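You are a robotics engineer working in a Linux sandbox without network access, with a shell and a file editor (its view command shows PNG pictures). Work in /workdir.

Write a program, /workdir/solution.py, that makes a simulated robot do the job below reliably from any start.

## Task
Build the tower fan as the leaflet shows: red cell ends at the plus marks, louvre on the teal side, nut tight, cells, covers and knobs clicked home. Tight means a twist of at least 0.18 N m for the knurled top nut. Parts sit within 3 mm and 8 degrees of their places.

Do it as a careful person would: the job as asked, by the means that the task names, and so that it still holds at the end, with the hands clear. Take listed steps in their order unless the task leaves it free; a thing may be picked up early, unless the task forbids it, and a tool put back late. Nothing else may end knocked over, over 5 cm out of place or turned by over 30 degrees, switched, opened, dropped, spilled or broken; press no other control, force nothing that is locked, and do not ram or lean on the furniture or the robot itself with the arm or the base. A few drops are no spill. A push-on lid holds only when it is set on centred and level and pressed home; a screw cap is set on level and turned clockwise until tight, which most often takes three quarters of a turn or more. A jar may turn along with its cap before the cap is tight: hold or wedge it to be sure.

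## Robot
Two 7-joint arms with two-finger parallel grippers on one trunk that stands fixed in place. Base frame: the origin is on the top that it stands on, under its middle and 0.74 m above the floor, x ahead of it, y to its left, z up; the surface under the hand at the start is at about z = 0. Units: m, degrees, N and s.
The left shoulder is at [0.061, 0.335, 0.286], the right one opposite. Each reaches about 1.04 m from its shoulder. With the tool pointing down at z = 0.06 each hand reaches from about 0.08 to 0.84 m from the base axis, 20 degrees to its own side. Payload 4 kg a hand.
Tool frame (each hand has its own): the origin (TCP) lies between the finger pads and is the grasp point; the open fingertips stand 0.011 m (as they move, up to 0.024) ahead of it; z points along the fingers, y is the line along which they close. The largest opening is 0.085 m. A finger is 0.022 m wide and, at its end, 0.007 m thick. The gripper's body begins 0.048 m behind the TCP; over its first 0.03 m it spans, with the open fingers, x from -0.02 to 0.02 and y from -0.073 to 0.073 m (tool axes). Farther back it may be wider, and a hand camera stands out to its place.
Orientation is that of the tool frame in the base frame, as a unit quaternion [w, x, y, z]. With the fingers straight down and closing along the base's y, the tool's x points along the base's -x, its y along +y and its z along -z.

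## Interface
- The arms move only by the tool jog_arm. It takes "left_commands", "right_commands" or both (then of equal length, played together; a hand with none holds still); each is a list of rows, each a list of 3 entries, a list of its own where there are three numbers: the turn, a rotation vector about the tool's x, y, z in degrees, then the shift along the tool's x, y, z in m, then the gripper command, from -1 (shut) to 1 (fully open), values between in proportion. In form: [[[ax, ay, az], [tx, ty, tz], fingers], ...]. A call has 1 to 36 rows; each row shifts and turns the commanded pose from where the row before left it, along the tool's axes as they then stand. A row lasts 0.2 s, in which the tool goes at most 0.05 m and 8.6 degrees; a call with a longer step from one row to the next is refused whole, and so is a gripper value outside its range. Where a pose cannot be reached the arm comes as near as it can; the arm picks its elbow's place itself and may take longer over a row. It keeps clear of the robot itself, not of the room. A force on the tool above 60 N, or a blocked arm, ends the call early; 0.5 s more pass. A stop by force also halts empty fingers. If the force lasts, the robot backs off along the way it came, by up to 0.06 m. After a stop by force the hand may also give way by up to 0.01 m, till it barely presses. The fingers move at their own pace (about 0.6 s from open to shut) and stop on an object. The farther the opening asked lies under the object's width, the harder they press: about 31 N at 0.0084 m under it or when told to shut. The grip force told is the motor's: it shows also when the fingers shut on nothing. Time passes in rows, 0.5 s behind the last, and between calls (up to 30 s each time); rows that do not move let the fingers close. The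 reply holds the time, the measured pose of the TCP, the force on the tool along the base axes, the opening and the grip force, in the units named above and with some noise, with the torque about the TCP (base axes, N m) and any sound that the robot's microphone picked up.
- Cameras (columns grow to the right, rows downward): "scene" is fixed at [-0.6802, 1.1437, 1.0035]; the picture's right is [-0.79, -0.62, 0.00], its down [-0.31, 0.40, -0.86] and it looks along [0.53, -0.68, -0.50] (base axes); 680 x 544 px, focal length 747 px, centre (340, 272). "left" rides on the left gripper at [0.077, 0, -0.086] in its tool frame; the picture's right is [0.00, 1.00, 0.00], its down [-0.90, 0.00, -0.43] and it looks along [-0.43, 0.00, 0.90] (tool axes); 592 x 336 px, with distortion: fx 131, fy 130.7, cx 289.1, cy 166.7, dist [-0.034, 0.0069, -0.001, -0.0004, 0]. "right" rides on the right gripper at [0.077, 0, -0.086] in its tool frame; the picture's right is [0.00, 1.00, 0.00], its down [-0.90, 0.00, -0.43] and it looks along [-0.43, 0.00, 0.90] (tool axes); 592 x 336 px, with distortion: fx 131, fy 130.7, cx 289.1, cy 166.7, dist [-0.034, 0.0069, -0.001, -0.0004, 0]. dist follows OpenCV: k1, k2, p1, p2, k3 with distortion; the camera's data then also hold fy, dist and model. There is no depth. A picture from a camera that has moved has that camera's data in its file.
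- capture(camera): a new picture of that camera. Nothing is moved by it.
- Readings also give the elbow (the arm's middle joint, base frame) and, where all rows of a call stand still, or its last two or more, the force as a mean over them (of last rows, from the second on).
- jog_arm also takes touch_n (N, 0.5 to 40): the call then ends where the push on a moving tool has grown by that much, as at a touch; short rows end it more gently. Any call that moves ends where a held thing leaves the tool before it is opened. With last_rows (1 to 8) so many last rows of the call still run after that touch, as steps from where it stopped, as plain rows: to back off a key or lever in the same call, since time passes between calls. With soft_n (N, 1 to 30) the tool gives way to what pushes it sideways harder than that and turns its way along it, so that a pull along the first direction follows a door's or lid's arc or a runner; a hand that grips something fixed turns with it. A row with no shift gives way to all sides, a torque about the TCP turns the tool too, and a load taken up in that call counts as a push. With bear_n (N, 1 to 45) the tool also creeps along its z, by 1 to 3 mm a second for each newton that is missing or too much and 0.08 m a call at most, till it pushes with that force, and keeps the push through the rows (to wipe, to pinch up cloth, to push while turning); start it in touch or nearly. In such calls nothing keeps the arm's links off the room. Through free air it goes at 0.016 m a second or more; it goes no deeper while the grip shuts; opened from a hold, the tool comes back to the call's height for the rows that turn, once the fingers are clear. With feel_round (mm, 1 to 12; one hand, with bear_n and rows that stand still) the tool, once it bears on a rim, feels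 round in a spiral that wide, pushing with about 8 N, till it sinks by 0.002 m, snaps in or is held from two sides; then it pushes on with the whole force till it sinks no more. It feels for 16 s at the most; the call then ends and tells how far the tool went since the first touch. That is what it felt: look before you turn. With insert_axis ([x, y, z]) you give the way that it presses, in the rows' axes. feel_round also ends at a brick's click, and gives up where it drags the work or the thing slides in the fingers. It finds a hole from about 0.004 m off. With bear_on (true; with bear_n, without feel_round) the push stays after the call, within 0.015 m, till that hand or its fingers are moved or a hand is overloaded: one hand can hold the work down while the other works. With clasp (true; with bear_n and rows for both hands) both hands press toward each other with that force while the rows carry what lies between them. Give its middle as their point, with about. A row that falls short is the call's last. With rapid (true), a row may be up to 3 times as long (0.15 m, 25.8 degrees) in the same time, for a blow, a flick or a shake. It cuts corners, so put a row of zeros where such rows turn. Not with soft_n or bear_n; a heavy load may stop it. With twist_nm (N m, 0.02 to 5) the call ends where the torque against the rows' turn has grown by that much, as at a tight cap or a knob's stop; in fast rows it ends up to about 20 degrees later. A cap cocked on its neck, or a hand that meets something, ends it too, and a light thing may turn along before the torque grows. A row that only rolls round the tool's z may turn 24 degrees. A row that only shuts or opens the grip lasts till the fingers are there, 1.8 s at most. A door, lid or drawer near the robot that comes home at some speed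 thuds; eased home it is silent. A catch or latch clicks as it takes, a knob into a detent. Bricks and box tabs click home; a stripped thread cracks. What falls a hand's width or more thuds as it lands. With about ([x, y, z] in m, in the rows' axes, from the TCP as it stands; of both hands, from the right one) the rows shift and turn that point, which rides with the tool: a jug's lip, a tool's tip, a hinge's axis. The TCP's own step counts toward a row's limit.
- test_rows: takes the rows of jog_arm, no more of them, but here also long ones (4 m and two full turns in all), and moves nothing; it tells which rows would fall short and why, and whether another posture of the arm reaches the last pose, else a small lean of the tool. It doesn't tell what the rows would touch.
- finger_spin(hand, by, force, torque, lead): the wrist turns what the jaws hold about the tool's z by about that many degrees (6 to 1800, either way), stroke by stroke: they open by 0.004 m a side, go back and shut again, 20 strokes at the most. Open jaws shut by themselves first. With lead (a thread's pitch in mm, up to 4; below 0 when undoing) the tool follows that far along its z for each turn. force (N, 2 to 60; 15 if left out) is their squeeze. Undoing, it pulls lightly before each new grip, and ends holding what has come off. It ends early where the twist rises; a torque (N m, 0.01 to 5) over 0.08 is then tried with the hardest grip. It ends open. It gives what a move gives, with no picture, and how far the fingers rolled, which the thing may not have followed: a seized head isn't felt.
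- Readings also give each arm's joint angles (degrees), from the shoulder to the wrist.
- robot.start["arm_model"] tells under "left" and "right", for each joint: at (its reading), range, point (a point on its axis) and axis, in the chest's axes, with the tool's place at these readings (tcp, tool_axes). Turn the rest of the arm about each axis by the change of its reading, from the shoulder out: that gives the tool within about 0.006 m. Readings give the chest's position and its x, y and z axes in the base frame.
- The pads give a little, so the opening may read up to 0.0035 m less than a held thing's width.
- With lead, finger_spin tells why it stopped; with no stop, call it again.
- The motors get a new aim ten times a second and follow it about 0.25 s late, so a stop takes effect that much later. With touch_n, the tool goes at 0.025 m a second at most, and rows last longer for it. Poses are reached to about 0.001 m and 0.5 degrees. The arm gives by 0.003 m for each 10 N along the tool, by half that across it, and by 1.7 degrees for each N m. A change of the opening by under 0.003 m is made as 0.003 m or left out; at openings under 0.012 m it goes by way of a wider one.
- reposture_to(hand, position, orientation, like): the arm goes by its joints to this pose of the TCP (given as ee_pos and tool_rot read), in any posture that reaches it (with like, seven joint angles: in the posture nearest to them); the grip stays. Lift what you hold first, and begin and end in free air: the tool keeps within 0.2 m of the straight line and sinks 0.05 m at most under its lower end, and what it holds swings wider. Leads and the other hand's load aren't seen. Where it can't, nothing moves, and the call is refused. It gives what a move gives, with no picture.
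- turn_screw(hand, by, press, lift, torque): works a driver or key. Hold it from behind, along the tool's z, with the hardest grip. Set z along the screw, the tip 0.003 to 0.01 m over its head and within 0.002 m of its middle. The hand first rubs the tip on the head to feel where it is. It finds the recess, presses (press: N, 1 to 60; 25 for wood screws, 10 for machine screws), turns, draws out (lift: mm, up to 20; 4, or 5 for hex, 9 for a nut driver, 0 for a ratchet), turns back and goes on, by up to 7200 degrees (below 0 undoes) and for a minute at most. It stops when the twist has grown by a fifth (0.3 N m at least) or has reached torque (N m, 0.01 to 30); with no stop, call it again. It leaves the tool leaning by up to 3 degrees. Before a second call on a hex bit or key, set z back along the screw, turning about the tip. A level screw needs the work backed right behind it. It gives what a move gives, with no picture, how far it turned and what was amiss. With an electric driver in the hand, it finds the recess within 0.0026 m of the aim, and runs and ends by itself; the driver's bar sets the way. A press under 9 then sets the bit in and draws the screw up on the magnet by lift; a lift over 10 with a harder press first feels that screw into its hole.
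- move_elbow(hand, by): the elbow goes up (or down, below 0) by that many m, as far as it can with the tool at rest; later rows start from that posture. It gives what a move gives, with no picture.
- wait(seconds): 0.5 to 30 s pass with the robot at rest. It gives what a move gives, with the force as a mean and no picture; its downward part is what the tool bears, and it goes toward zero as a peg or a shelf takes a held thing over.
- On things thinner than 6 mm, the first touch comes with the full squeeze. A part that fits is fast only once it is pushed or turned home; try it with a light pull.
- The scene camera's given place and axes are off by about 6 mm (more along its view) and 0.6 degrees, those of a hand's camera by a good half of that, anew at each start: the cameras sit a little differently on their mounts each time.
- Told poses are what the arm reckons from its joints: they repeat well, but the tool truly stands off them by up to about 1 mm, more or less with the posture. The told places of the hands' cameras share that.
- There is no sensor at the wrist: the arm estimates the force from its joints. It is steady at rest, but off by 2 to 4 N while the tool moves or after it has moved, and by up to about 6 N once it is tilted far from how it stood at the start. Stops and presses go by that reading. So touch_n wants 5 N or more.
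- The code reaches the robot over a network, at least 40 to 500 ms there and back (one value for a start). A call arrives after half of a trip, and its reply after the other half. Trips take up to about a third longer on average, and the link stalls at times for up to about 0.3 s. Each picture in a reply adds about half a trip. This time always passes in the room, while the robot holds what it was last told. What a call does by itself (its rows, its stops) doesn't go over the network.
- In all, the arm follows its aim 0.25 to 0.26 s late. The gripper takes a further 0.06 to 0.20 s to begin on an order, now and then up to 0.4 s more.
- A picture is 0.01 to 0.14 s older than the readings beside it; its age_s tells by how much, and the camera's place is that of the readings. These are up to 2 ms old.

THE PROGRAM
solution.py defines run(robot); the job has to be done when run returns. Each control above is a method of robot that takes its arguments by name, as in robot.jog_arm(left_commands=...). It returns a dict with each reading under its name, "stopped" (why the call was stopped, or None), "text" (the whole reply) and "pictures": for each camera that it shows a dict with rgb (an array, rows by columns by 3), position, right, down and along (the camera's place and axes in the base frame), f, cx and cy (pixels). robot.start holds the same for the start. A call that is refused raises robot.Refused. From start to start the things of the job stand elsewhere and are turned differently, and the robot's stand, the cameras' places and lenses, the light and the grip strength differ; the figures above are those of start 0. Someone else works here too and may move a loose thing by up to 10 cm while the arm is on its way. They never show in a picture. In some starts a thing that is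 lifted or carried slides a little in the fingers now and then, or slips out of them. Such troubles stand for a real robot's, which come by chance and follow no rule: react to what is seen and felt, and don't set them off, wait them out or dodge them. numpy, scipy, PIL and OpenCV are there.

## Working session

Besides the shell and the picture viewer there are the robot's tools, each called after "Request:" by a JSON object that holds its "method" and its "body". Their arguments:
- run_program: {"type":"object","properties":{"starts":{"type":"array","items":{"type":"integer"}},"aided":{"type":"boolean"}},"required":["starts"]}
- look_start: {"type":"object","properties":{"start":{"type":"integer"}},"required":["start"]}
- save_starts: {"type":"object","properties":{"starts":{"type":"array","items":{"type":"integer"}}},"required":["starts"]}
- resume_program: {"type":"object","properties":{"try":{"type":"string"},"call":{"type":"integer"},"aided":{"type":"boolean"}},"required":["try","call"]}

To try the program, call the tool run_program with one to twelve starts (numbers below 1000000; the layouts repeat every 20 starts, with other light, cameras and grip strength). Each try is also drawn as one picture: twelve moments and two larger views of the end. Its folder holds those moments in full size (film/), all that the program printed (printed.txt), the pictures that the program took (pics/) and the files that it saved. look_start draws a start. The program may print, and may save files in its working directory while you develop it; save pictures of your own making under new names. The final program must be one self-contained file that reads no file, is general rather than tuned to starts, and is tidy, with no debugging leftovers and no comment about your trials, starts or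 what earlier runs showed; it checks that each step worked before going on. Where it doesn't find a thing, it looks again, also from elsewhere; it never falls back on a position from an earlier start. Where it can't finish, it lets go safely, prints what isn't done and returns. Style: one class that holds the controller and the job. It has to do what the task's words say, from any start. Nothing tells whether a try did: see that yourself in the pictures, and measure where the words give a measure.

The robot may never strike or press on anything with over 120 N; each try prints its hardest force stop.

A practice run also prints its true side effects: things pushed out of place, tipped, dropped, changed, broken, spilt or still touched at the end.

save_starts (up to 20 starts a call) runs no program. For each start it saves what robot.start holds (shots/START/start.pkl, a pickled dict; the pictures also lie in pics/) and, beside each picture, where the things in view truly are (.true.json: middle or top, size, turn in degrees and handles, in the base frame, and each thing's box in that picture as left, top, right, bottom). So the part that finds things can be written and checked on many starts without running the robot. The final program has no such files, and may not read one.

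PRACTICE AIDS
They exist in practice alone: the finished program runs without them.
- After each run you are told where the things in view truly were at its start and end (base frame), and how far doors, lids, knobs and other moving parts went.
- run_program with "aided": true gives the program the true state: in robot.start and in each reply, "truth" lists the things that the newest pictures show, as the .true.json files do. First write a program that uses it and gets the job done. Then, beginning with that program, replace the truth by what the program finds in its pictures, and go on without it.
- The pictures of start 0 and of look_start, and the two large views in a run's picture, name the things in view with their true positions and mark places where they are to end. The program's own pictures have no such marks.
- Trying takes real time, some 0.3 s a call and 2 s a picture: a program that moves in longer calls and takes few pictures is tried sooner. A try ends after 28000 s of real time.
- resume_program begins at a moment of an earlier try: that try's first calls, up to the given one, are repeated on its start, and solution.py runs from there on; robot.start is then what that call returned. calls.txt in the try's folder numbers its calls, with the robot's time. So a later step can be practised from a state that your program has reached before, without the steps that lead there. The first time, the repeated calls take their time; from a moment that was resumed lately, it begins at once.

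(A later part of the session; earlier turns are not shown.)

```bash
cd /workdir && cat src/a_geometry.py src/b_shapes.py
```

```text
import itertools
import re
from collections import Counter, namedtuple
from contextlib import suppress
from types import SimpleNamespace

import cv2
import numpy as np
from scipy.ndimage import gaussian_filter, gaussian_filter1d, map_coordinates, maximum_filter
from scipy.sparse.csgraph import dijkstra
from scipy.spatial.transform import Rotation

MM = 0.001
HANDS = ("left", "right")
EX, EY, EZ = np.eye(3)


# ---------------------------------------------------------------- poses

def spin(axis, degrees):
    """Rotation matrix about an axis."""
    return Rotation.from_rotvec(np.radians(degrees) * np.asarray(axis, float)).as_matrix()


def frame(position=(0, 0, 0), rotation=None):
    """4 x 4 pose."""
    pose = np.eye(4)
    pose[:3, 3] = position
    if rotation is not None:
        pose[:3, :3] = rotation
    return pose


def standing(x, y, z=0.0, yaw=0.0):
    """Pose of an upright thing."""
    return frame((x, y, z), spin(EZ, yaw))


def inverse(pose):
    return frame(-pose[:3, :3].T @ pose[:3, 3], pose[:3, :3].T)


def apply(pose, points):
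    return np.asarray(points, float) @ pose[:3, :3].T + pose[:3, 3]


def shifted(pose, offset):
    """The pose moved along the base frame's axes."""
    return frame(pose[:3, 3] + offset, pose[:3, :3])


def raised(pose, height):
    return shifted(pose, EZ * height)


def twisted(pose, twist):
    """The pose after a small shift and turn (6 numbers, m and rad) in its own axes."""
    return pose @ frame(twist[:3], Rotation.from_rotvec(twist[3:]).as_matrix())


def rotation_vector(rotation):
    return Rotation.from_matrix(rotation).as_rotvec()


def gap(a, b):
    """Distance (m) and angle (degrees) between two poses."""
    return (float(np.linalg.norm(a[:3, 3] - b[:3, 3])),
            float(np.degrees(np.linalg.norm(rotation_vector(a[:3, :3].T @ b[:3, :3])))))


def blend(a, b, share):
    turn = Rotation.from_rotvec(share * rotation_vector(a[:3, :3].T @ b[:3, :3])).as_matrix()
    return frame(a[:3, 3] + share * (b[:3, 3] - a[:3, 3]), a[:3, :3] @ turn)


def yaw_of(pose):
    return float(np.degrees(np.arctan2(pose[1, 0], pose[0, 0])))


def tilt_of(pose):
    return float(np.degrees(np.arccos(np.clip(pose[2, 2], -1, 1))))


def pointing_down(yaw, pitch=0.0, roll=0.0):
    """Tool rotation with the camera's side toward `yaw`; a positive pitch lifts the camera's side."""
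    return spin(EZ, yaw) @ np.diag([1.0, -1.0, -1.0]) @ spin(EX, roll) @ spin(EY, pitch)


def unit(vector):
    return vector / (np.linalg.norm(vector, axis=-1, keepdims=True) + 1e-12)


# ---------------------------------------------------------------- arm kinematics

Arm = namedtuple("Arm", "points axes tool_axes low high")


def turns(axes, angles):
    """Rotation matrices for a batch of angles (rad) about one axis, or about one axis each."""
    return Rotation.from_rotvec(np.asarray(axes) * angles[:, None]).as_matrix()


def arm_from_model(model, chest):
    """The told arm, turned back to where all joints read zero."""
    points = np.array(model["point"] + [model["tcp"]], float) + chest
    axes = unit(np.array(model["axis"], float))
    tool = np.array(model["tool_axes"], float).T
    for j, angle in enumerate(model["at"]):
        back = spin(axes[j], -angle)
        points[j + 1:] = (points[j + 1:] - points[j]) @ back.T + points[j]
        axes[j + 1:] = axes[j + 1:] @ back.T
        tool = back @ tool
    limits = np.radians(model["range"])
    return Arm(points, axes, Rotation.from_matrix(tool).as_matrix(), limits[:, 0], limits[:, 1])


def forward(arm, joints):
    """Joint points (the TCP last), joint axes and tool rotation for a batch of postures."""
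    count = len(joints)
    points, axes = np.empty((count, 8, 3)), np.empty((count, 7, 3))
    rotation = np.tile(np.eye(3), (count, 1, 1))
    points[:, 0] = arm.points[0]
    for j in range(7):
        axes[:, j] = rotation @ arm.axes[j]
        rotation = rotation @ turns(arm.axes[j], joints[:, j])
        points[:, j + 1] = points[:, j] + rotation @ (arm.points[j + 1] - arm.points[j])
    return points, axes, rotation @ arm.tool_axes


def tool_pose(arm, joints):
    points, _, rotation = forward(arm, joints[None])
    return frame(points[0, 7], rotation[0])


def follow(arm, joints, poses, rounds=5):
    """Postures next to `joints` that reach `poses`, and which of them truly do."""
    joints = joints.copy()
    for _ in range(rounds + 1):
        points, axes, rotation = forward(arm, joints)
        error = np.hstack([poses[:, :3, 3] - points[:, 7],
                           0.3 * rotation_vector(poses[:, :3, :3] @ rotation.transpose(0, 2, 1))])
        jacobian = np.concatenate([np.cross(axes, points[:, 7:] - points[:, :7]), 0.3 * axes], 2)
        normal = jacobian.transpose(0, 2, 1) @ jacobian + 1e-5 * np.eye(6)
        step = (jacobian @ np.linalg.solve(normal, error[..., None]))[..., 0]
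        joints += step * np.minimum(1, 0.4 / (np.abs(step).max(1, keepdims=True) + 1e-9))
    return joints, np.linalg.norm(error, axis=1) < 0.5 * MM


def postures(arm, poses, swivels):
    """Postures for each pose, by elbow swivel and wrist side: the poses' indices and the joints."""
    index, swivel, flip = (a.ravel() for a in np.meshgrid(
        np.arange(len(poses)), np.radians(swivels), (1, -1), indexing="ij"))
    goal = poses[index]
    upper, fore, hand = np.diff(arm.points[[1, 3, 5, 7], 2])
    reach = goal[:, :3, 3] - hand * goal[:, :3, 2] - (*arm.points[0, :2], arm.points[1, 2])
    length = np.linalg.norm(reach, axis=1).clip(0.2, upper + fore - 1e-4)[:, None]
    toward = unit(reach)
    up = unit(EZ - toward * toward[:, 2:])
    along = (upper ** 2 - fore ** 2 + length ** 2) / (2 * length)
    elbow = toward * along + np.sqrt(upper ** 2 - along ** 2) * (
        np.cos(swivel)[:, None] * up + np.sin(swivel)[:, None] * np.cross(toward, up))
    q = np.zeros((len(goal), 7))
    ahead = np.where((elbow[:, :2] * toward[:, :2]).sum(1) < -0.02, -1, 1)
    q[:, 0] = np.arctan2(ahead * elbow[:, 1], ahead * elbow[:, 0])
    q[:, 1] = ahead * np.arccos(unit(elbow)[:, 2])
    rotation = turns(EZ, q[:, 0]) @ turns(EY, q[:, 1])
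    lower = (unit(toward * length - elbow)[:, None] @ rotation)[:, 0]
    q[:, 2], q[:, 3] = np.arctan2(lower[:, 1], lower[:, 0]), np.arccos(lower[:, 2].clip(-1, 1))
    rotation = rotation @ turns(EZ, q[:, 2]) @ turns(EY, q[:, 3])
    wrist = rotation.transpose(0, 2, 1) @ goal[:, :3, :3] @ arm.tool_axes.T
    q[:, 4] = np.arctan2(flip * wrist[:, 1, 2], flip * wrist[:, 0, 2])
    q[:, 5] = flip * np.arccos(wrist[:, 2, 2].clip(-1, 1))
    q[:, 6] = np.arctan2(flip * wrist[:, 2, 1], -flip * wrist[:, 2, 0])
    q[:, ::2] *= np.sign(arm.axes[::2, 2])
    near = (limit_margin(arm, q) > -0.05) & (np.linalg.norm(reach, axis=1) < upper + fore)
    if not near.any():
        return index[near], q[near]
    q, reached = follow(arm, q[near], goal[near], 4)
    return index[near][reached], q[reached]


def limit_margin(arm, joints):
    return np.minimum(joints - arm.low, arm.high - joints).min(-1)



# ---------------------------------------------------------------- solids

Solid = namedtuple("Solid", "pose half radius")


def block(x, y, z, radius=0.0):
    """A box between the given limits (mm), its upright edges rounded by `radius`."""
    limits = np.sort([x, y, z], axis=1) * MM
    return Solid(frame(limits.mean(1)), np.diff(limits, axis=1)[:, 0] / 2, radius * MM)


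def slab(length, width, z, radius=0.0, x=0.0, y=0.0):
    return block((x - length / 2, x + length / 2), (y - width / 2, y + width / 2), z, radius)


def peg(diameter, z, x=0.0, y=0.0):
    return slab(diameter, diameter, z, diameter / 2, x, y)


def tube(a, b, radius):
    """A cylinder from one point to another (m)."""
    a, b = np.asarray(a, float), np.asarray(b, float)
    rotation = Rotation.align_vectors([unit(b - a)], [EZ])[0].as_matrix()
    return Solid(frame((a + b) / 2, rotation), np.array([radius, radius, np.linalg.norm(b - a) / 2]), radius)


def posed(pose, solids):
    return [solid._replace(pose=pose @ solid.pose) for solid in solids]


def distance(solid, points):
    """Signed distance of points from a solid."""
    local = np.abs((points - solid.pose[:3, 3]) @ solid.pose[:3, :3]) - solid.half
    x, y, z = local[..., 0] + solid.radius, local[..., 1] + solid.radius, local[..., 2]
    flat = np.hypot(x.clip(0), y.clip(0)) + np.maximum(x, y).clip(None, 0) - solid.radius
    return np.hypot(flat.clip(0), z.clip(0)) + np.maximum(flat, z).clip(None, 0)


def clearance(solids, centres, radii, cap=0.03):
    """For each set of spheres (sets x spheres x 3), how far it keeps from the solids, up to `cap`."""
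    result = np.full(len(centres), cap)
    if not len(centres):
        return result
    low, high = (centres - radii[:, None]).min(1), (centres + radii[:, None]).max(1)
    for solid in solids:
        middle, extent = solid.pose[:3, 3], np.abs(solid.pose[:3, :3]) @ solid.half + cap
        near = np.flatnonzero(((low < middle + extent) & (high > middle - extent)).all(1) & (result > 0))
        if len(near):
            result[near] = np.minimum(result[near], (distance(solid, centres[near]) - radii).min(1))
    return result


def beads_in(solids):
    """Spheres (x, y, z, radius) that roughly fill the solids."""
    beads = []
    for solid in solids:
        radius = max(solid.half.min(), 5 * MM)
        spans = [np.linspace(-h, h, int(np.ceil(1.4 * h / radius)) + 1) for h in (solid.half - 0.7 * radius).clip(0)]
        beads += [(*apply(solid.pose, point), radius) for point in itertools.product(*spans)]
    return np.array(beads)


# ---------------------------------------------------------------- the robot's body

WIDEST = 85 * MM
MAST = [peg(112, (0, 100)), block((-115, 86), (-36, 36), (90, 135)), tube((0, 0, 0.12), (-0.15, 0, 0.75), 0.025),
        block((-300, 0), (-130, 130), (700, 950))]
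TABLE = block((-2000, 2000), (-2000, 2000), (-200, 0))
UNSEEN_ROOM = [TABLE, block((380, 900), (-900, 900), (0, 185)), block((530, 900), (-900, 900), (0, 275))]


def fingertip(opening):
    """How far the fingertips stand ahead of the TCP."""
    return np.sqrt(0.0575 ** 2 - (opening / 2 - 0.0057) ** 2) - 0.033


def hand_beads(opening):
    """Spheres (x, y, z, radius in the tool's frame) that fill a hand, its camera and its wrist."""
    half, tip = opening / 2 / MM, fingertip(opening) / MM
    finger = [(x, half + 3.5, tip - 3.5, 3.5) for x in (-8, -2.7, 2.7, 8)]
    finger += [(x, half + 6.5, tip - back, 6.5) for x in (-5, 5) for back in (12, 22, 32)]
    joint, corner = (half + 8, tip - 45), (half + 26, tip - 52)
    finger += [(x, y, z, 8) for x in (-12, 0, 12) for y, z in np.linspace(joint, (13, -70), 3)]
    finger += [(x, y, z, 10) for x in (-5, 5) for y, z in np.linspace(corner, (55 + half / 5, -82), 3)]
    finger += [(x, y, -58, 10) for x in (-10, 0, 10) for y in (5, 15)]
    finger += [(0, 20, -86, 21), (0, 42, -90, 15), (-38, 14, -97, 20), (-38, 14, -112, 20),
               (84, 10, -95, 18), (84, 10, -108, 18), (60, 25, -170, 28)]
    middle = [(0, 0, -back, radius) for back, radius in ((112, 41), (145, 44), (185, 46), (225, 46), (265, 46))]
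    middle += [(56, 0, -124, 16), (76, 0, -124, 16), (62, 0, -170, 28)]
    return np.array(finger + [(x, -y, z, r) for x, y, z, r in finger] + middle) * MM


def placed_beads(poses, beads):
    return beads[:, :3] @ poses[:, :3, :3].transpose(0, 2, 1) + poses[:, None, :3, 3]


def tool_poses(points, rotation):
    poses = np.tile(np.eye(4), (len(points), 1, 1))
    poses[:, :3, :3], poses[:, :3, 3] = rotation, points[:, 7]
    return poses


def column(arm):
    return tube(arm.points[0] * (1, 1, 0), arm.points[0] * (1, 1, 0) + 0.3 * EZ, 0.056)


def arm_solids(arm, joints):
    """An arm as an obstacle."""
    points, _, rotation = forward(arm, joints[None])
    ends = [(points[0, a], points[0, b], unit(points[0, b] - points[0, a])) for a, b in ((1, 3), (3, 5), (5, 6))]
    hand = [block((-58, 102), (-50, 50), (-190, -76)), block((-22, 22), (-75, 75), (-95, 25))]
    return ([column(arm)] + [tube(a - 0.05 * way, b + 0.05 * way, 0.056) for a, b, way in ends]
            + posed(frame(points[0, 7], rotation[0]), hand))


def arm_clearance(arm, joints, solids, beads):
    """For each posture, how far the arm and the `beads` that ride on its tool keep from solids and the arm itself."""
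    points, _, rotation = forward(arm, joints)
    shoulder, elbow, wrist = points[:, 1:2], points[:, 3:4], points[:, 5:6]
    upper = shoulder + np.linspace(0.42, 1, 5)[:, None] * (elbow - shoulder)
    fore = elbow + np.linspace(0.2, 1, 5)[:, None] * (wrist - elbow)
    hand = placed_beads(tool_poses(points, rotation), beads)
    along = unit(elbow - shoulder)
    share = ((hand - shoulder) * along).sum(2, keepdims=True).clip(0, 0.42)
    own = (np.linalg.norm(hand - shoulder - share * along, axis=2) - beads[:, 3] - 0.056).min(1)
    links = clearance(solids, np.hstack([upper, fore]), np.full(10, 0.06))
    return np.minimum(np.minimum(own, links), clearance(solids, hand, beads[:, 3]))
```

```bash
cd /workdir && cat src/c_parts.py
```

```text
# ---------------------------------------------------------------- the fan's parts
# The base's frame has its origin on the table, x toward the plus marks and the teal strip toward -y.
# Any other part's frame has its origin in the part's middle and z up as the part is built in.
# A kind has its shape (solids), the turns that leave it the same, the grips that build it in, the ways it can
# lie (rests), more that it takes up (extras), and coloured spots to know it by.

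Grip = namedtuple("Grip", "pose width cost")
Kind = namedtuple("Kind", "colour solids turns grips rests extras spots", defaults=[[], []])
Step = namedtuple("Step", "name kind seat entry slack release push spot")


def grips(width, low, yaws, pitches, cost=0.0, ahead=0):
    """Grips across `width` whose pads reach down to `low`, `ahead` of the part's middle (mm)."""
    result = []
    for yaw, pitch in itertools.product(yaws, pitches):
        rotation, lean = pointing_down(yaw, pitch), np.sin(np.radians(pitch))
        tip = spin(EZ, yaw) @ np.array([10 * lean + ahead, 0, low + 11 * abs(lean)]) * MM
        pose = frame(tip - rotation[:, 2] * fingertip(width * MM), rotation)
        result.append(Grip(pose, width * MM, cost + (pitch / 60) ** 2))
    return result


def upright_turns(count):
    return [standing(0, 0, 0, yaw) for yaw in np.arange(count) * 360 / count]


def either_way_up(poses, axis):
    return poses + [pose @ frame(rotation=spin(axis, 180)) for pose in poses]


ROUND, TWOFOLD, KEYED = upright_turns(24), upright_turns(2), upright_turns(1)
LENGTHWISE, CROSSWISE = (0, 180), (90, 270)
LEANS = (0, 12, -12, 24, -24, 36, -36, 48, -48, 60)
ROD_LEANS = (0, -35, -42, 55, 62)
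SPARE_LEANS = (0, 24, -24, -30, 36, -36, -42, 48, 54, 60, 66)
UP, OVER, ON_SIDE, ON_END = np.eye(3), spin(EX, 180), spin(EX, 90), spin(EY, 90)
PANEL = slab(55, 3, (-58.5, 58.5))
GROOVES = [slab(0.2, 4.2, (-59, 59), 0, -5, y) for y in (-22.3, 22.3)]
RACKED = [("side", standing(-75 * MM, 0, 65 * MM, 180)), ("side", standing(-25 * MM, 0, 65 * MM))] + [
    (kind, frame((56 * MM, y * MM, 64.5 * MM), spin(EX, -3))) for kind, y in (("louvre", -21), ("mesh", 27))]
KINDS = {
    "base": Kind("white", [slab(108, 132, (2, 13.7), 12), peg(5.9, (13.7, 151.4))], ROUND,
                 grips(6, 122, (0,), (0, -45, 45)) + grips(6, 135, (0,), (0, -45, 45), 0.5), [UP],
                 [block((21.3 * s, 36.5 * s), (-30.3, 30.3), (13, 27)) for s in (-1, 1)]
                 + [block((-38, 38), (-68, -60), (0, 15))],
                 [("teal", slab(70, 12, (9, 11), y=-65))]),
    "rack": Kind("dark", [slab(189, 75, (0, 6))], KEYED, [], [UP],
                 [slab(24, 44, (6, 24), x=x) for x in (-75, -25)] + [slab(44, 16, (6, 24), 0, 56, y) for y in (-24, 24)]),
    "cell": Kind("green", [tube((-0.0325, 0, 0), (0.0325, 0, 0), 0.0088)], KEYED,
                 grips(18, -7, LENGTHWISE, LEANS + (30, -30)), [UP], spots=[("red", slab(10, 16, (0, 6), x=27))]),
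    "cover": Kind("cream", [slab(75, 29, (-11, 11))], TWOFOLD,
                  grips(29, -6, LENGTHWISE, LEANS + (30, -30)), [UP, ON_SIDE, ON_END, OVER]),
    "motor": Kind("dark", [peg(40, (-9, 9))], either_way_up(ROUND, EX),
                  grips(40, -4, (0,), ROD_LEANS), [UP, ON_END], spots=[("black", peg(7, (8, 9)))]),
    "drum": Kind("blue", [peg(39, (-16, 16))], either_way_up(ROUND, EX), grips(39, -10, (0,), ROD_LEANS), [UP, ON_END]),
    "side": Kind("white", [slab(10, 54, (-59, 59))] + GROOVES, either_way_up(KEYED, EX),
                 grips(54, 30, (0,), LEANS) + grips(54, 30, (180,), LEANS, 0.3), [UP, ON_END, ON_END.T, ON_SIDE]),
    "louvre": Kind("teal", [PANEL], either_way_up(TWOFOLD, EX), grips(55, 38, CROSSWISE, LEANS), [ON_SIDE]),
    "mesh": Kind("pale", [PANEL], either_way_up(TWOFOLD, EX), grips(55, 38, CROSSWISE, LEANS), [ON_SIDE]),
    "plate": Kind("white", [slab(75, 58, (-8.5, 2.2))], TWOFOLD, grips(58, -8, LENGTHWISE, LEANS), [UP, ON_END, OVER],
                  [peg(4, (2.2, 11), x) for x in (-26, 26)] + [slab(60, 44, (-11, -8.5))]),
    "nut": Kind("pale", [peg(24.2, (-1.5, 10)), peg(15, (-10, -1.5))], ROUND, grips(25, 0, (0,), (0,)), [UP, ON_END, OVER]),
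    "knob": Kind("teal", [peg(15.3, (-7, 7))], ROUND, grips(16, -4, (0,), LEANS), [UP, ON_END, OVER]),
}


def bulk(thing):
    """All that a thing takes up where it is."""
    return posed(thing.pose, KINDS[thing.kind].solids + KINDS[thing.kind].extras)


def carrying(name, riders):
    """The base or the rack as one shape with the parts (kind and seat) that it carries."""
    kind = KINDS[name]
    shapes = [(KINDS[rider].colour, posed(seat, KINDS[rider].solids)) for rider, seat in riders]
    return kind._replace(solids=kind.solids + [solid for _, solids in shapes for solid in solids],
                         spots=kind.spots or [(colour, solids[0]) for colour, solids in shapes])


def limits_of(solids):
    """The lowest and the highest corner of the box round some solids."""
    reach = np.array([np.abs(solid.pose[:3, :3]) @ solid.half for solid in solids])
    middles = np.array([solid.pose[:3, 3] for solid in solids])
    return (middles - reach).min(0), (middles + reach).max(0)


def resting(kind, rotation):
    """The pose of a thing that rests on the table at the origin."""
    pose = frame(rotation=rotation)
    return raised(pose, -limits_of(posed(pose, kind.solids + kind.extras))[0][2])


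def righted(kind, pose):
    """The pose the right way up, if the thing is the same either way up."""
    return max((pose @ turn for turn in kind.turns), key=lambda turned: turned[2, 2].round(1))


def spare_grips(part):
    """Grips of all sorts on a part as it lies."""
    kind = KINDS[part.kind]
    rest = frame(rotation=max(kind.rests, key=lambda r: max(r[2] @ (part.pose @ turn)[2, :3] for turn in kind.turns)))
    low, high = np.divide(limits_of(posed(rest, kind.solids[:1])), MM)
    floor = limits_of(posed(rest, kind.solids + kind.extras))[0][2] / MM
    depth = max(floor + min(2, (high[2] - floor) / 2 - 2.5), high[2] - 20)
    result = []
    for across, yaws in ((1, LENGTHWISE), (0, CROSSWISE)):
        width, end = high[across] - low[across], high[1 - across] - 14
        if width < WIDEST / MM - 6:
            for ahead in (0, 5, -5) if end < 12 else (0, end, -end):
                result += grips(width, depth, yaws, SPARE_LEANS, 0.3 * bool(ahead) + width / 150, ahead)
    return [grip._replace(pose=inverse(rest) @ grip.pose) for grip in result]


def step(name, kind, place, entry, slack, yaw=0, release=0, push=0, spot=0):
    """Lengths in mm. A part meets the tower `entry` over its place, and is inside its guides at `slack` over it.

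    It is let go `release` over its place, then pressed with `push` N on its top, `spot` along y from its middle.
    """
    return Step(name, kind, standing(*np.multiply(place, MM), yaw), entry * MM, slack * MM, release * MM, push, spot * MM)


CLICK, FIRM, HARDEST = 34, 14, 40
STEPS = [
    step("first cell", "cell", (0, -46.1, 23), 14, 7.5, push=CLICK),
    step("second cell", "cell", (0, 46.1, 23), 14, 7.5, push=CLICK),
    step("first cover", "cover", (0, -46.1, 25), 19, 6, push=CLICK),
    step("second cover", "cover", (0, 46.1, 25), 19, 6, push=CLICK),
    step("ring motor", "motor", (0, 0, 23), 138, 18, release=10),
    step("first drum", "drum", (0, 0, 48), 120, 8),
    step("second drum", "drum", (0, 0, 80), 88, 8),
    step("third drum", "drum", (0, 0, 112), 56, 8),
    step("first side", "side", (29, 0, 73), 13, 5, push=FIRM),
    step("second side", "side", (-29, 0, 73), 13, 5, yaw=180, push=FIRM),
    step("louvre", "louvre", (0, -22.4, 72.5), 118, 40, release=24, push=FIRM, spot=-1),
    step("mesh", "mesh", (0, 22.4, 72.5), 118, 40, release=24, push=FIRM, spot=1),
    step("top plate", "plate", (0, 0, 137), 24, 3.5, push=FIRM, spot=21),
    step("nut", "nut", (0, 0, 149.5), 13, 9.5, release=5),
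    step("first knob", "knob", (26.1, 0, 146.5), 9, 4.5, push=CLICK),
    step("second knob", "knob", (-26.1, 0, 146.5), 9, 4.5, push=CLICK),
]


def presses(step):
    """Poses of the shut fingers, in the base's frame, that rest on a part in its seat, and what each costs."""
    kind = KINDS[step.kind]
    spot = step.seat[:3, 3] + (0, step.spot, limits_of(kind.solids)[1][2])
    poses, costs = [], []
    for yaw, pitch in itertools.product(range(0, 360, 30 if kind.turns is ROUND else 180), LEANS):
        rotation = pointing_down(yaw, pitch)
        poses.append(frame(spot + rotation @ (np.sign(pitch) * 10.5 * MM, 0, -fingertip(0)), rotation))
        costs.append((pitch / 45) ** 2)
    return np.array(poses), np.array(costs)
```

```bash
cd /workdir && cat src/d_planning.py src/e_edges.py
```

```text
# ---------------------------------------------------------------- planning

Way = namedtuple("Way", "poses joints cost")
Plan = namedtuple("Plan", "hand part grip opening way cost")
JOINT_WEIGHTS = np.array([1.0, 1.0, 0.8, 0.8, 0.5, 0.5, 0.25])
SWIVELS = (0, -25, 25, -55, 55)
TIGHTEST = 1.0 * MM
HOVER = 0.045
CARRY_HEIGHT = 0.185
LEEWAY = 4 * MM  # over the table, from where a part is lowered by feel


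def loosened(width):
    """The opening that lets go of a part."""
    return max(width + 6 * MM, 13 * MM)


def crowding(room):
    return 2 * (1 - room / 0.012).clip(0) ** 2


def best_way(arm, paths, beads, solids, near, bias=0.0):
    """The cheapest of some paths of tool poses (paths x poses x 4 x 4) with the posture at its start, or None."""
    if not len(paths):
        return None
    paths = np.array(paths)
    count, length = paths.shape[:2]
    room = clearance(solids, placed_beads(paths.reshape(-1, 4, 4), beads), beads[:, 3]).reshape(count, length).min(1)
    open_paths = np.flatnonzero(room > TIGHTEST)
    if not len(open_paths):
        return None
    index, joints = postures(arm, paths[open_paths, -1], SWIVELS)
    index = open_paths[index]
    cost = (crowding(room) + bias)[index]
    margin, wrist = np.full(len(index), np.inf), np.full(len(index), np.inf)
    for k in reversed(range(length)):
        if not len(index):
            return None
        joints, reached = follow(arm, joints, paths[index, k], 3)
        margin = np.minimum(margin, limit_margin(arm, joints))
        wrist = np.minimum(wrist, np.minimum(np.abs(joints[:, 5]), joints[:, 3] - 0.2))
        keep = reached & (margin > np.radians(2)) & (wrist > np.radians(6))
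        if k in (0, length - 1):
            free = arm_clearance(arm, joints[keep], solids, beads[-1:])
            cost[keep] += np.where(free > 4 * MM, 0.5 * crowding(free / 2.5), np.inf)
            keep &= np.isfinite(cost)
        index, joints, cost, margin, wrist = (a[keep] for a in (index, joints, cost, margin, wrist))
    if not len(index):
        return None
    cost += (1 - margin / np.radians(15)).clip(0) ** 2 + (1 - wrist / np.radians(25)).clip(0) ** 2
    cost += 0.12 * np.linalg.norm((joints - near) * JOINT_WEIGHTS, axis=1) + 0.3 * np.abs(joints[:, 2])
    best = np.argmin(cost)
    return Way(paths[index[best]], joints[best], float(cost[best]))


def line(a, b, count):
    """Poses along a straight line, with both ends."""
    return np.array([blend(a, b, share) for share in np.linspace(0, 1, count)])


def way_down(at):
    """Poses that lead from afar to the hovering place over a tool pose, and from there straight down."""
    hover = raised(at, HOVER)
    return [shifted(hover, 0.04 * EZ - 0.03 * at[:3, 2]), hover, raised(at, HOVER / 2), at]


def sweep_is_free(arm, a, b, solids, beads, needed):
    """Whether the arm can swing straight from one posture to another."""
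    joints = np.linspace(a, b, int(np.linalg.norm((b - a) * JOINT_WEIGHTS) / 0.03) + 3)
    tool = forward(arm, joints)[0][:, 7]
    along = unit(tool[-1] - tool[0])
    share = ((tool - tool[0]) @ along).clip(0, np.linalg.norm(tool[-1] - tool[0]))
    if np.linalg.norm(tool - tool[0] - np.outer(share, along), axis=1).max() > 0.15:
        return False
    if tool[:, 2].min() < min(tool[0, 2], tool[-1, 2]) - 0.035:
        return False
    return all(arm_clearance(arm, part, solids, beads).min() > needed for part in (joints[1::4], joints[1:-1]))


def tool_track(arm, a, b):
    """The tool's poses, a row apart, in a straight swing from one posture to another."""
    fine = tool_poses(*forward(arm, np.linspace(a, b, 200))[::2])
    shift = np.linalg.norm(np.diff(fine[:, :3, 3], axis=0), axis=1)
    turn = np.linalg.norm(rotation_vector(fine[:-1, :3, :3].transpose(0, 2, 1) @ fine[1:, :3, :3]), axis=1)
    rows = np.r_[0, np.cumsum(np.maximum(shift / 0.04, np.degrees(turn) / 7))]
    return fine[np.searchsorted(rows, np.linspace(0, rows[-1], int(rows[-1]) + 2)[1:]).clip(0, 199)]


def can_trace(arm, joints, track, end, solids):
    """Whether the arm, moving its joints as little as it can, follows a track freely and ends near `end`."""
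    trace = [joints]
    for pose in track:
        posture, reached = follow(arm, trace[-1][None], pose[None], 3)
        if not reached[0] or np.abs(posture[0] - trace[-1]).max() > 0.3:
            return False
        trace.append(posture[0])
    trace = np.array(trace)
    return (np.abs(trace[-1] - end).max() < np.radians(35) and limit_margin(arm, trace).min() > np.radians(4)
            and arm_clearance(arm, trace, solids, hand_beads(0)[-1:]).min() > 0.01)


def find_route(arm, start, goal, solids, beads, rng, direct):
    """Postures that lead from `start` to `goal` in free straight swings (in one only if `direct`), or None."""
    ends = np.array([start, goal])
    room = np.minimum(arm_clearance(arm, ends, solids, beads), 0.022) - 2 * MM
    if direct and sweep_is_free(arm, start, goal, solids, beads, room.min()):
        return [goal]
    for spread in (0.06, 0.12, 0.2):
        seeds = start + rng.uniform(-0.15, 1.15, (120, 1)).clip(0, 1) * (goal - start)
        seeds += rng.normal(0, 2 * spread, seeds.shape)
        points, _, rotation = forward(arm, seeds)
        poses = tool_poses(points, rotation)
        poses[:, :2, 3] = (poses[:, :2, 3] + rng.normal(0, spread / 2, (120, 2))).clip((-0.2, -0.7), (0.45, 0.7))
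        poses[:, 2, 3] = rng.uniform(0.16, 0.26 + spread, 120)
        nodes = follow(arm, seeds, poses, 4)[0]
        nodes = nodes[limit_margin(arm, nodes) > np.radians(5)]
        nodes = np.vstack([ends, nodes[arm_clearance(arm, nodes, solids, beads) > 0.025]])
        needed = np.r_[room, np.full(len(nodes) - 2, 0.02)]
        length = np.linalg.norm((nodes[:, None] - nodes) * JOINT_WEIGHTS, axis=2) + 0.5
        length[0, 1] = length[1, 0] = np.inf
        checked = set()
        for _ in range(150):
            before = dijkstra(length, indices=1, return_predecessors=True)[1]
            if before[0] < 0:
                break
            path = [0]
            while path[-1] != 1:
                path.append(before[path[-1]])
            for i, j in zip(path, path[1:]):
                if (i, j) not in checked and not sweep_is_free(
                        arm, nodes[i], nodes[j], solids, beads, min(needed[i], needed[j])):
                    length[i, j] = length[j, i] = np.inf
                    break
                checked.add((i, j))
            else:
                return list(nodes[path[1:]])
    return None


# ---------------------------------------------------------------- fitting shapes to pictures

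View = namedtuple("View", "hand image told pose lens solids beads clear tint")
Edges = namedtuple("Edges", "points pull rim offsets strength peaks")
Fit = namedtuple("Fit", "pose support count")
CAMERA = frame((0.077, 0, -0.086), spin(EY, -25.48) @ spin(EZ, 90))
DRAWS = np.random.default_rng(1).normal(size=(1500, 6)).clip(-2.2, 2.2) * np.linspace(0, 1, 1500)[:, None] ** 0.2


def looking_at(place, reach, azimuth, elevation):
    """The tool's pose for its camera to look at a place from some distance and direction."""
    camera = pointing_down(azimuth, elevation - 90) @ spin(EZ, 90)
    return frame(place - reach * camera[:, 2], camera) @ inverse(CAMERA)


def project(view, points):
    """Where points show in a picture; those behind the camera land outside it."""
    local = (points - view.pose[:3, 3]) @ view.pose[:3, :3]
    x, y = ((local[..., k] / local[..., 2].clip(1e-3)).clip(-3, 3) for k in (0, 1))
    fx, fy, cx, cy, k1, k2, p1, p2, k3 = view.lens
    r = x * x + y * y
    scale = 1 + r * (k1 + r * (k2 + r * k3))
    pixels = np.stack([fx * (x * scale + 2 * p1 * x * y + p2 * (r + 2 * x * x)) + cx,
                       fy * (y * scale + p1 * (r + 2 * y * y) + 2 * p2 * x * y) + cy], -1)
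    return np.where(local[..., 2:] > 0.01, pixels, -99.0)


def back_project(view, pixels, height=0.0):
    """The points at a height that pixels show; far away for those that look upward."""
    fx, fy, cx, cy, *distortion = view.lens
    flat = cv2.undistortPoints(pixels.reshape(-1, 1, 2).astype(float),
                               np.array([[fx, 0, cx], [0, fy, cy], [0, 0, 1]]), np.array(distortion))[:, 0]
    rays = np.column_stack([flat, np.ones(len(flat))]) @ view.pose[:3, :3].T
    return view.pose[:3, 3] + rays * (height - view.pose[2, 3]) / rays[:, 2:].clip(None, -1e-3)


def in_picture(view, pixels, border=3):
    return ((pixels > border) & (pixels < np.array(view.image.shape[1::-1]) - 1 - border)).all(-1)


def sample(image, pixels):
    flat = pixels.reshape(-1, 2).astype(np.float32)
    grid = np.resize(flat, (len(flat) // 1000 + 1, 1000, 2))
    values = cv2.remap(image, grid, None, cv2.INTER_LINEAR, borderMode=cv2.BORDER_REPLICATE)
    return values.reshape(-1, *image.shape[2:])[:len(flat)].reshape(pixels.shape[:-1] + image.shape[2:])


def hidden(points, eye, solids, beads=None):
    """Which points the solids and spheres hide from an eye."""
    result = np.zeros(len(points), bool)
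    if not len(points):
        return result
    rays = eye - points
    middle = points.mean(0)
    spread, sight = np.linalg.norm(points - middle, axis=1).max(), eye - middle
    for solid in solids:
        offset = solid.pose[:3, 3] - middle
        beside = offset - sight * np.clip(offset @ sight / (sight @ sight), 0, 1)
        if np.linalg.norm(beside) > spread + np.linalg.norm(solid.half):
            continue
        start, way = (points - solid.pose[:3, 3]) @ solid.pose[:3, :3], rays @ solid.pose[:3, :3] + 1e-12
        half = solid.half - 0.4 * MM
        if solid.radius < solid.half[0] - 1e-9:
            half = half - np.array([0.3, 0.3, 0]) * solid.radius
        ends = np.sort([(-half - start) / way, (half - start) / way], axis=0)
        enter, leave = ends[0].max(1).clip(0), ends[1].min(1).clip(None, 1)
        crossed = enter < leave
        if solid.radius >= solid.half[0] - 1e-9:
            nearest = (-(start * way)[:, :2].sum(1) / (way * way)[:, :2].sum(1)).clip(enter, leave)
            crossed &= np.linalg.norm((start + nearest[:, None] * way)[:, :2], axis=1) < half[0]
        result |= crossed
    if beads is not None:
        toward = unit(-rays)
        along = (toward @ (beads[:, :3] - eye).T).clip(0, np.linalg.norm(rays, axis=1)[:, None])
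        squared = ((beads[:, :3] - eye) ** 2).sum(1) - 2 * along * (toward @ (beads[:, :3] - eye).T) + along ** 2
        result |= (squared < beads[:, 3] ** 2).any(1)
    return result


def perimeter(solid, spacing):
    """Points round a solid's cross-section, and their outward normals."""
    corners = (solid.half[:2] - solid.radius) * np.array([[1, 1], [-1, 1], [-1, -1], [1, -1]])
    points, normals = [], []
    for k, corner in enumerate(corners):
        count = max(3, int(np.ceil(1.57 * solid.radius / spacing))) if solid.radius else 0
        angles = (k + (np.arange(count) + 0.5) / max(count, 1)) * np.pi / 2
        arc = np.column_stack([np.cos(angles), np.sin(angles)])
        side = corners[(k + 1) % 4] - corner
        count = int(np.ceil(np.linalg.norm(side) / spacing - 1e-6))
        normal = np.array([-np.sin(k * np.pi / 2), np.cos(k * np.pi / 2)])
        points += [corner + solid.radius * arc,
                   corner + solid.radius * normal + np.outer((np.arange(count) + 0.5) / max(count, 1), side)]
        normals += [arc, np.tile(normal, (count, 1))]
    return np.vstack(points), np.vstack(normals)


def outline(solid, eye, spacing):
    """Points on the edges of a solid that face an eye, their tangents, and which of them are on its silhouette."""
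    eye = apply(inverse(solid.pose), eye)
    ring, normals = perimeter(solid, spacing)
    facing = ((eye[:2] - ring) * normals).sum(1) > 0
    rows = []
    for sign in (1, -1):
        lid = sign * eye[2] > solid.half[2]
        height = np.full(len(ring), sign * solid.half[2])
        rows.append(np.column_stack([ring, height, -normals[:, 1], normals[:, 0], 0 * height, facing != lid])
                    [facing | lid])
    count = int(np.ceil(2 * solid.half[2] / spacing))
    heights = ((np.arange(count) + 0.5) / count * 2 - 1) * solid.half[2]
    turning = facing != np.roll(facing, -1)
    sharp = facing & ((normals * np.roll(normals, -1, 0)).sum(1) < 0.5)
    for k in np.flatnonzero(turning | sharp):
        between = normals[k] + normals[(k + 1) % len(ring)]
        centre = np.sign(between) * (solid.half[:2] - solid.radius)
        away = eye[:2] - centre
        share = min(solid.radius / np.linalg.norm(away), 1)
        across = np.array([-away[1], away[0]]) * np.sqrt(1 - share ** 2)
        x, y = centre + solid.radius * unit(share * away + across * np.sign(across @ between))
        rows.append(np.array([(x, y, z, 0, 0, 1, turning[k]) for z in heights]))
    rows = np.vstack(rows)
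    return apply(solid.pose, rows[:, :3]), rows[:, 3:6] @ solid.pose[:3, :3].T, rows[:, 6] > 0


def visible_outline(view, solids, others, spacing=2.0):
    """The edge points of solids that a view can show, about `spacing` pixels apart."""
    eye = view.pose[:3, 3]
    spacing *= np.linalg.norm(solids[0].pose[:3, 3] - eye) / view.lens[0]
    points, tangents, rim = map(np.concatenate, zip(*(outline(solid, eye, spacing) for solid in solids)))
    keep = in_picture(view, project(view, points))
    keep[keep] = ~hidden(points[keep], eye, solids + others + view.solids, view.beads)
    return points[keep], tangents[keep], rim[keep]


def measure(view, solids, others, reach):
    """The picture's contrast across each visible edge point of the solids, up to `reach` pixels from it."""
    points, tangents, rim = visible_outline(view, solids, others)
    pixels = project(view, points)
    slopes = np.stack([project(view, points + 1e-4 * axis) - pixels for axis in np.eye(3)], -1) / 1e-4
    along = unit((slopes @ tangents[..., None])[..., 0])
    across = along[:, ::-1] * (1, -1)
    offsets = np.arange(-np.ceil(reach) - 1, np.ceil(reach) + 1.1, 0.5)
    lines = pixels[:, None] + offsets[:, None] * across[:, None]
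    profile = sum(sample(view.image, lines + shift * along[:, None]) for shift in (-0.8, 0, 0.8)) / 3
    slope = gaussian_filter1d(profile, 1.0, axis=1, order=1, mode="nearest") * 2
    grey = slope.mean(2, keepdims=True)
    slope = np.sqrt(grey[..., 0] ** 2 + 2 * ((slope - grey) ** 2).mean(2))
    before, after = np.roll(slope, 1, 1), np.roll(slope, -1, 1)
    is_peak = (slope > before) & (slope >= after) & (np.abs(offsets) < offsets[-1] - 0.7)
    peaks = np.where(is_peak, offsets + 0.25 * (after - before) / (2 * slope - before - after + 1e-6), 99.0)
    return Edges(points, (across[:, None] @ slopes)[:, 0], rim, offsets, slope ** 2 / (slope ** 2 + 7.0 ** 2), peaks)


def leverage(edges, pivot):
    """By how many pixels each edge point moves across its edge for a twist in the pivot's axes."""
    turn = np.cross(edges.points - pivot[:3, 3], edges.pull)
    return np.hstack([edges.pull @ pivot[:3, :3], turn @ pivot[:3, :3]])


def nearest_peaks(edges, expected, window):
    """For each edge point the likeliest contrast peak near its expected offset, and how much that counts."""
    weights = edges.strength * np.exp(-0.5 * ((edges.peaks - expected[:, None]) / window) ** 2)
    best = (np.arange(len(weights)), weights.argmax(1))
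    return edges.peaks[best], weights[best] * np.where(edges.rim, 1.0, 0.5)


def merits(edges, offsets):
    """How well each set of offsets (sets x points) lies on contrast peaks."""
    closeness = np.exp(-0.5 * ((edges.peaks[:, None] - edges.offsets[:, None]) / 0.8) ** 2)
    table = (edges.strength[:, None] * closeness).max(2) * np.where(edges.rim, 1.0, 0.5)[:, None]
    index = np.rint(2 * (offsets - edges.offsets[0])).astype(int).clip(0, len(edges.offsets) - 1)
    return table[np.arange(len(table)), index].sum(1)


def settle(edge_sets, levers, start, sigma, prior):
    """The parameters, from `start` on, that bring the edge points onto peaks; `prior` and `sigma` hold them."""
    values = start
    for window in (1.3, 1.0, 0.7, 0.6):
        normal, right = np.eye(len(sigma)), prior / sigma
        for edges, lever in zip(edge_sets, levers):
            peaks, weights = nearest_peaks(edges, lever @ values, window)
            weighted = (lever * sigma).T * weights / 0.6 ** 2
            normal, right = normal + weighted @ (lever * sigma), right + weighted @ peaks
        values = np.linalg.solve(normal, right) * sigma
    return values


def fit_shape(views, solids, pose, spread, others=(), pivot=None, rounds=2):
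    """Fits solids at about `pose` to the pictures' edges.

    `spread` is how far it may be off along and about the pivot's axes (mm and degrees).
    """
    sigma = np.r_[np.multiply(spread[:3], MM), np.radians(spread[3:])] + 1e-7
    pivot = frame(pose[:3, 3]) if pivot is None else pivot
    in_pivot, total = inverse(pivot) @ pose, np.zeros(6)
    size = max(np.linalg.norm(apply(in_pivot, s.pose[:3, 3])) + np.linalg.norm(s.half) for s in solids)
    slack = 2 * max(sigma[:3].max(), size * sigma[3:].max())
    for attempt in range(rounds):
        reaches = [2 if attempt else min(2 + slack * v.lens[0] / gap(v.pose, pose)[0], 14) for v in views]
        edge_sets = [measure(view, posed(pose, solids), list(others), reach) for view, reach in zip(views, reaches)]
        levers = [leverage(edges, twisted(pivot, total)) for edges in edge_sets]
        twist = np.zeros(6)
        if not attempt:
            merit = sum(merits(edges, (DRAWS * sigma) @ lever.T) for edges, lever in zip(edge_sets, levers))
            twist = DRAWS[np.argmax(merit - 0.4 * ((DRAWS * (sigma > 1e-6)) ** 2).sum(1))] * sigma
        twist = settle(edge_sets, levers, twist, sigma, -total)
        total = total + twist
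        pose = twisted(pivot, total) @ in_pivot
    found = np.concatenate([nearest_peaks(e, lever @ twist, 0.7)[1][e.rim] for e, lever in zip(edge_sets, levers)])
    return Fit(pose, float(found.sum() / (len(found) + 3)), len(found))


def fit_mount(views, solids, pose, others=()):
    """A hand camera's offset on its mount and the pose of an upright thing, from several views of that thing."""
    sigma = np.r_[3 * MM, 3 * MM, 6 * MM, np.radians([0.35] * 3), np.full(2, 10 * MM), np.radians(3)]
    total = np.zeros(9)
    for attempt in range(5):
        views = [view._replace(pose=twisted(view.told, total[:6])) for view in views]
        edge_sets = [measure(view, posed(pose, solids), list(others), 2 if attempt else 9) for view in views]
        levers = [np.hstack([-leverage(edges, view.pose), leverage(edges, frame(pose[:3, 3]))[:, [0, 1, 5]]])
                  for edges, view in zip(edge_sets, views)]
        change = np.zeros(9)
        if not attempt:
            draws = np.random.default_rng(2).normal(size=(6000, 9)) * sigma * np.r_[[0.7] * 6, [0.3] * 3]
            change = draws[np.argmax(sum(merits(e, draws @ lever.T) for e, lever in zip(edge_sets, levers)))]
        change = settle(edge_sets, levers, change, sigma, -total)
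        total += change
        pose = shifted(frame(pose[:3, 3], spin(EZ, np.degrees(change[8])) @ pose[:3, :3]), np.r_[change[6:8], 0])
    support = [nearest_peaks(e, lever @ change, 0.7)[1][e.rim].sum() / (e.rim.sum() + 1)
               for e, lever in zip(edge_sets, levers)]
    return total[:6], pose, sorted(support)[1]
```

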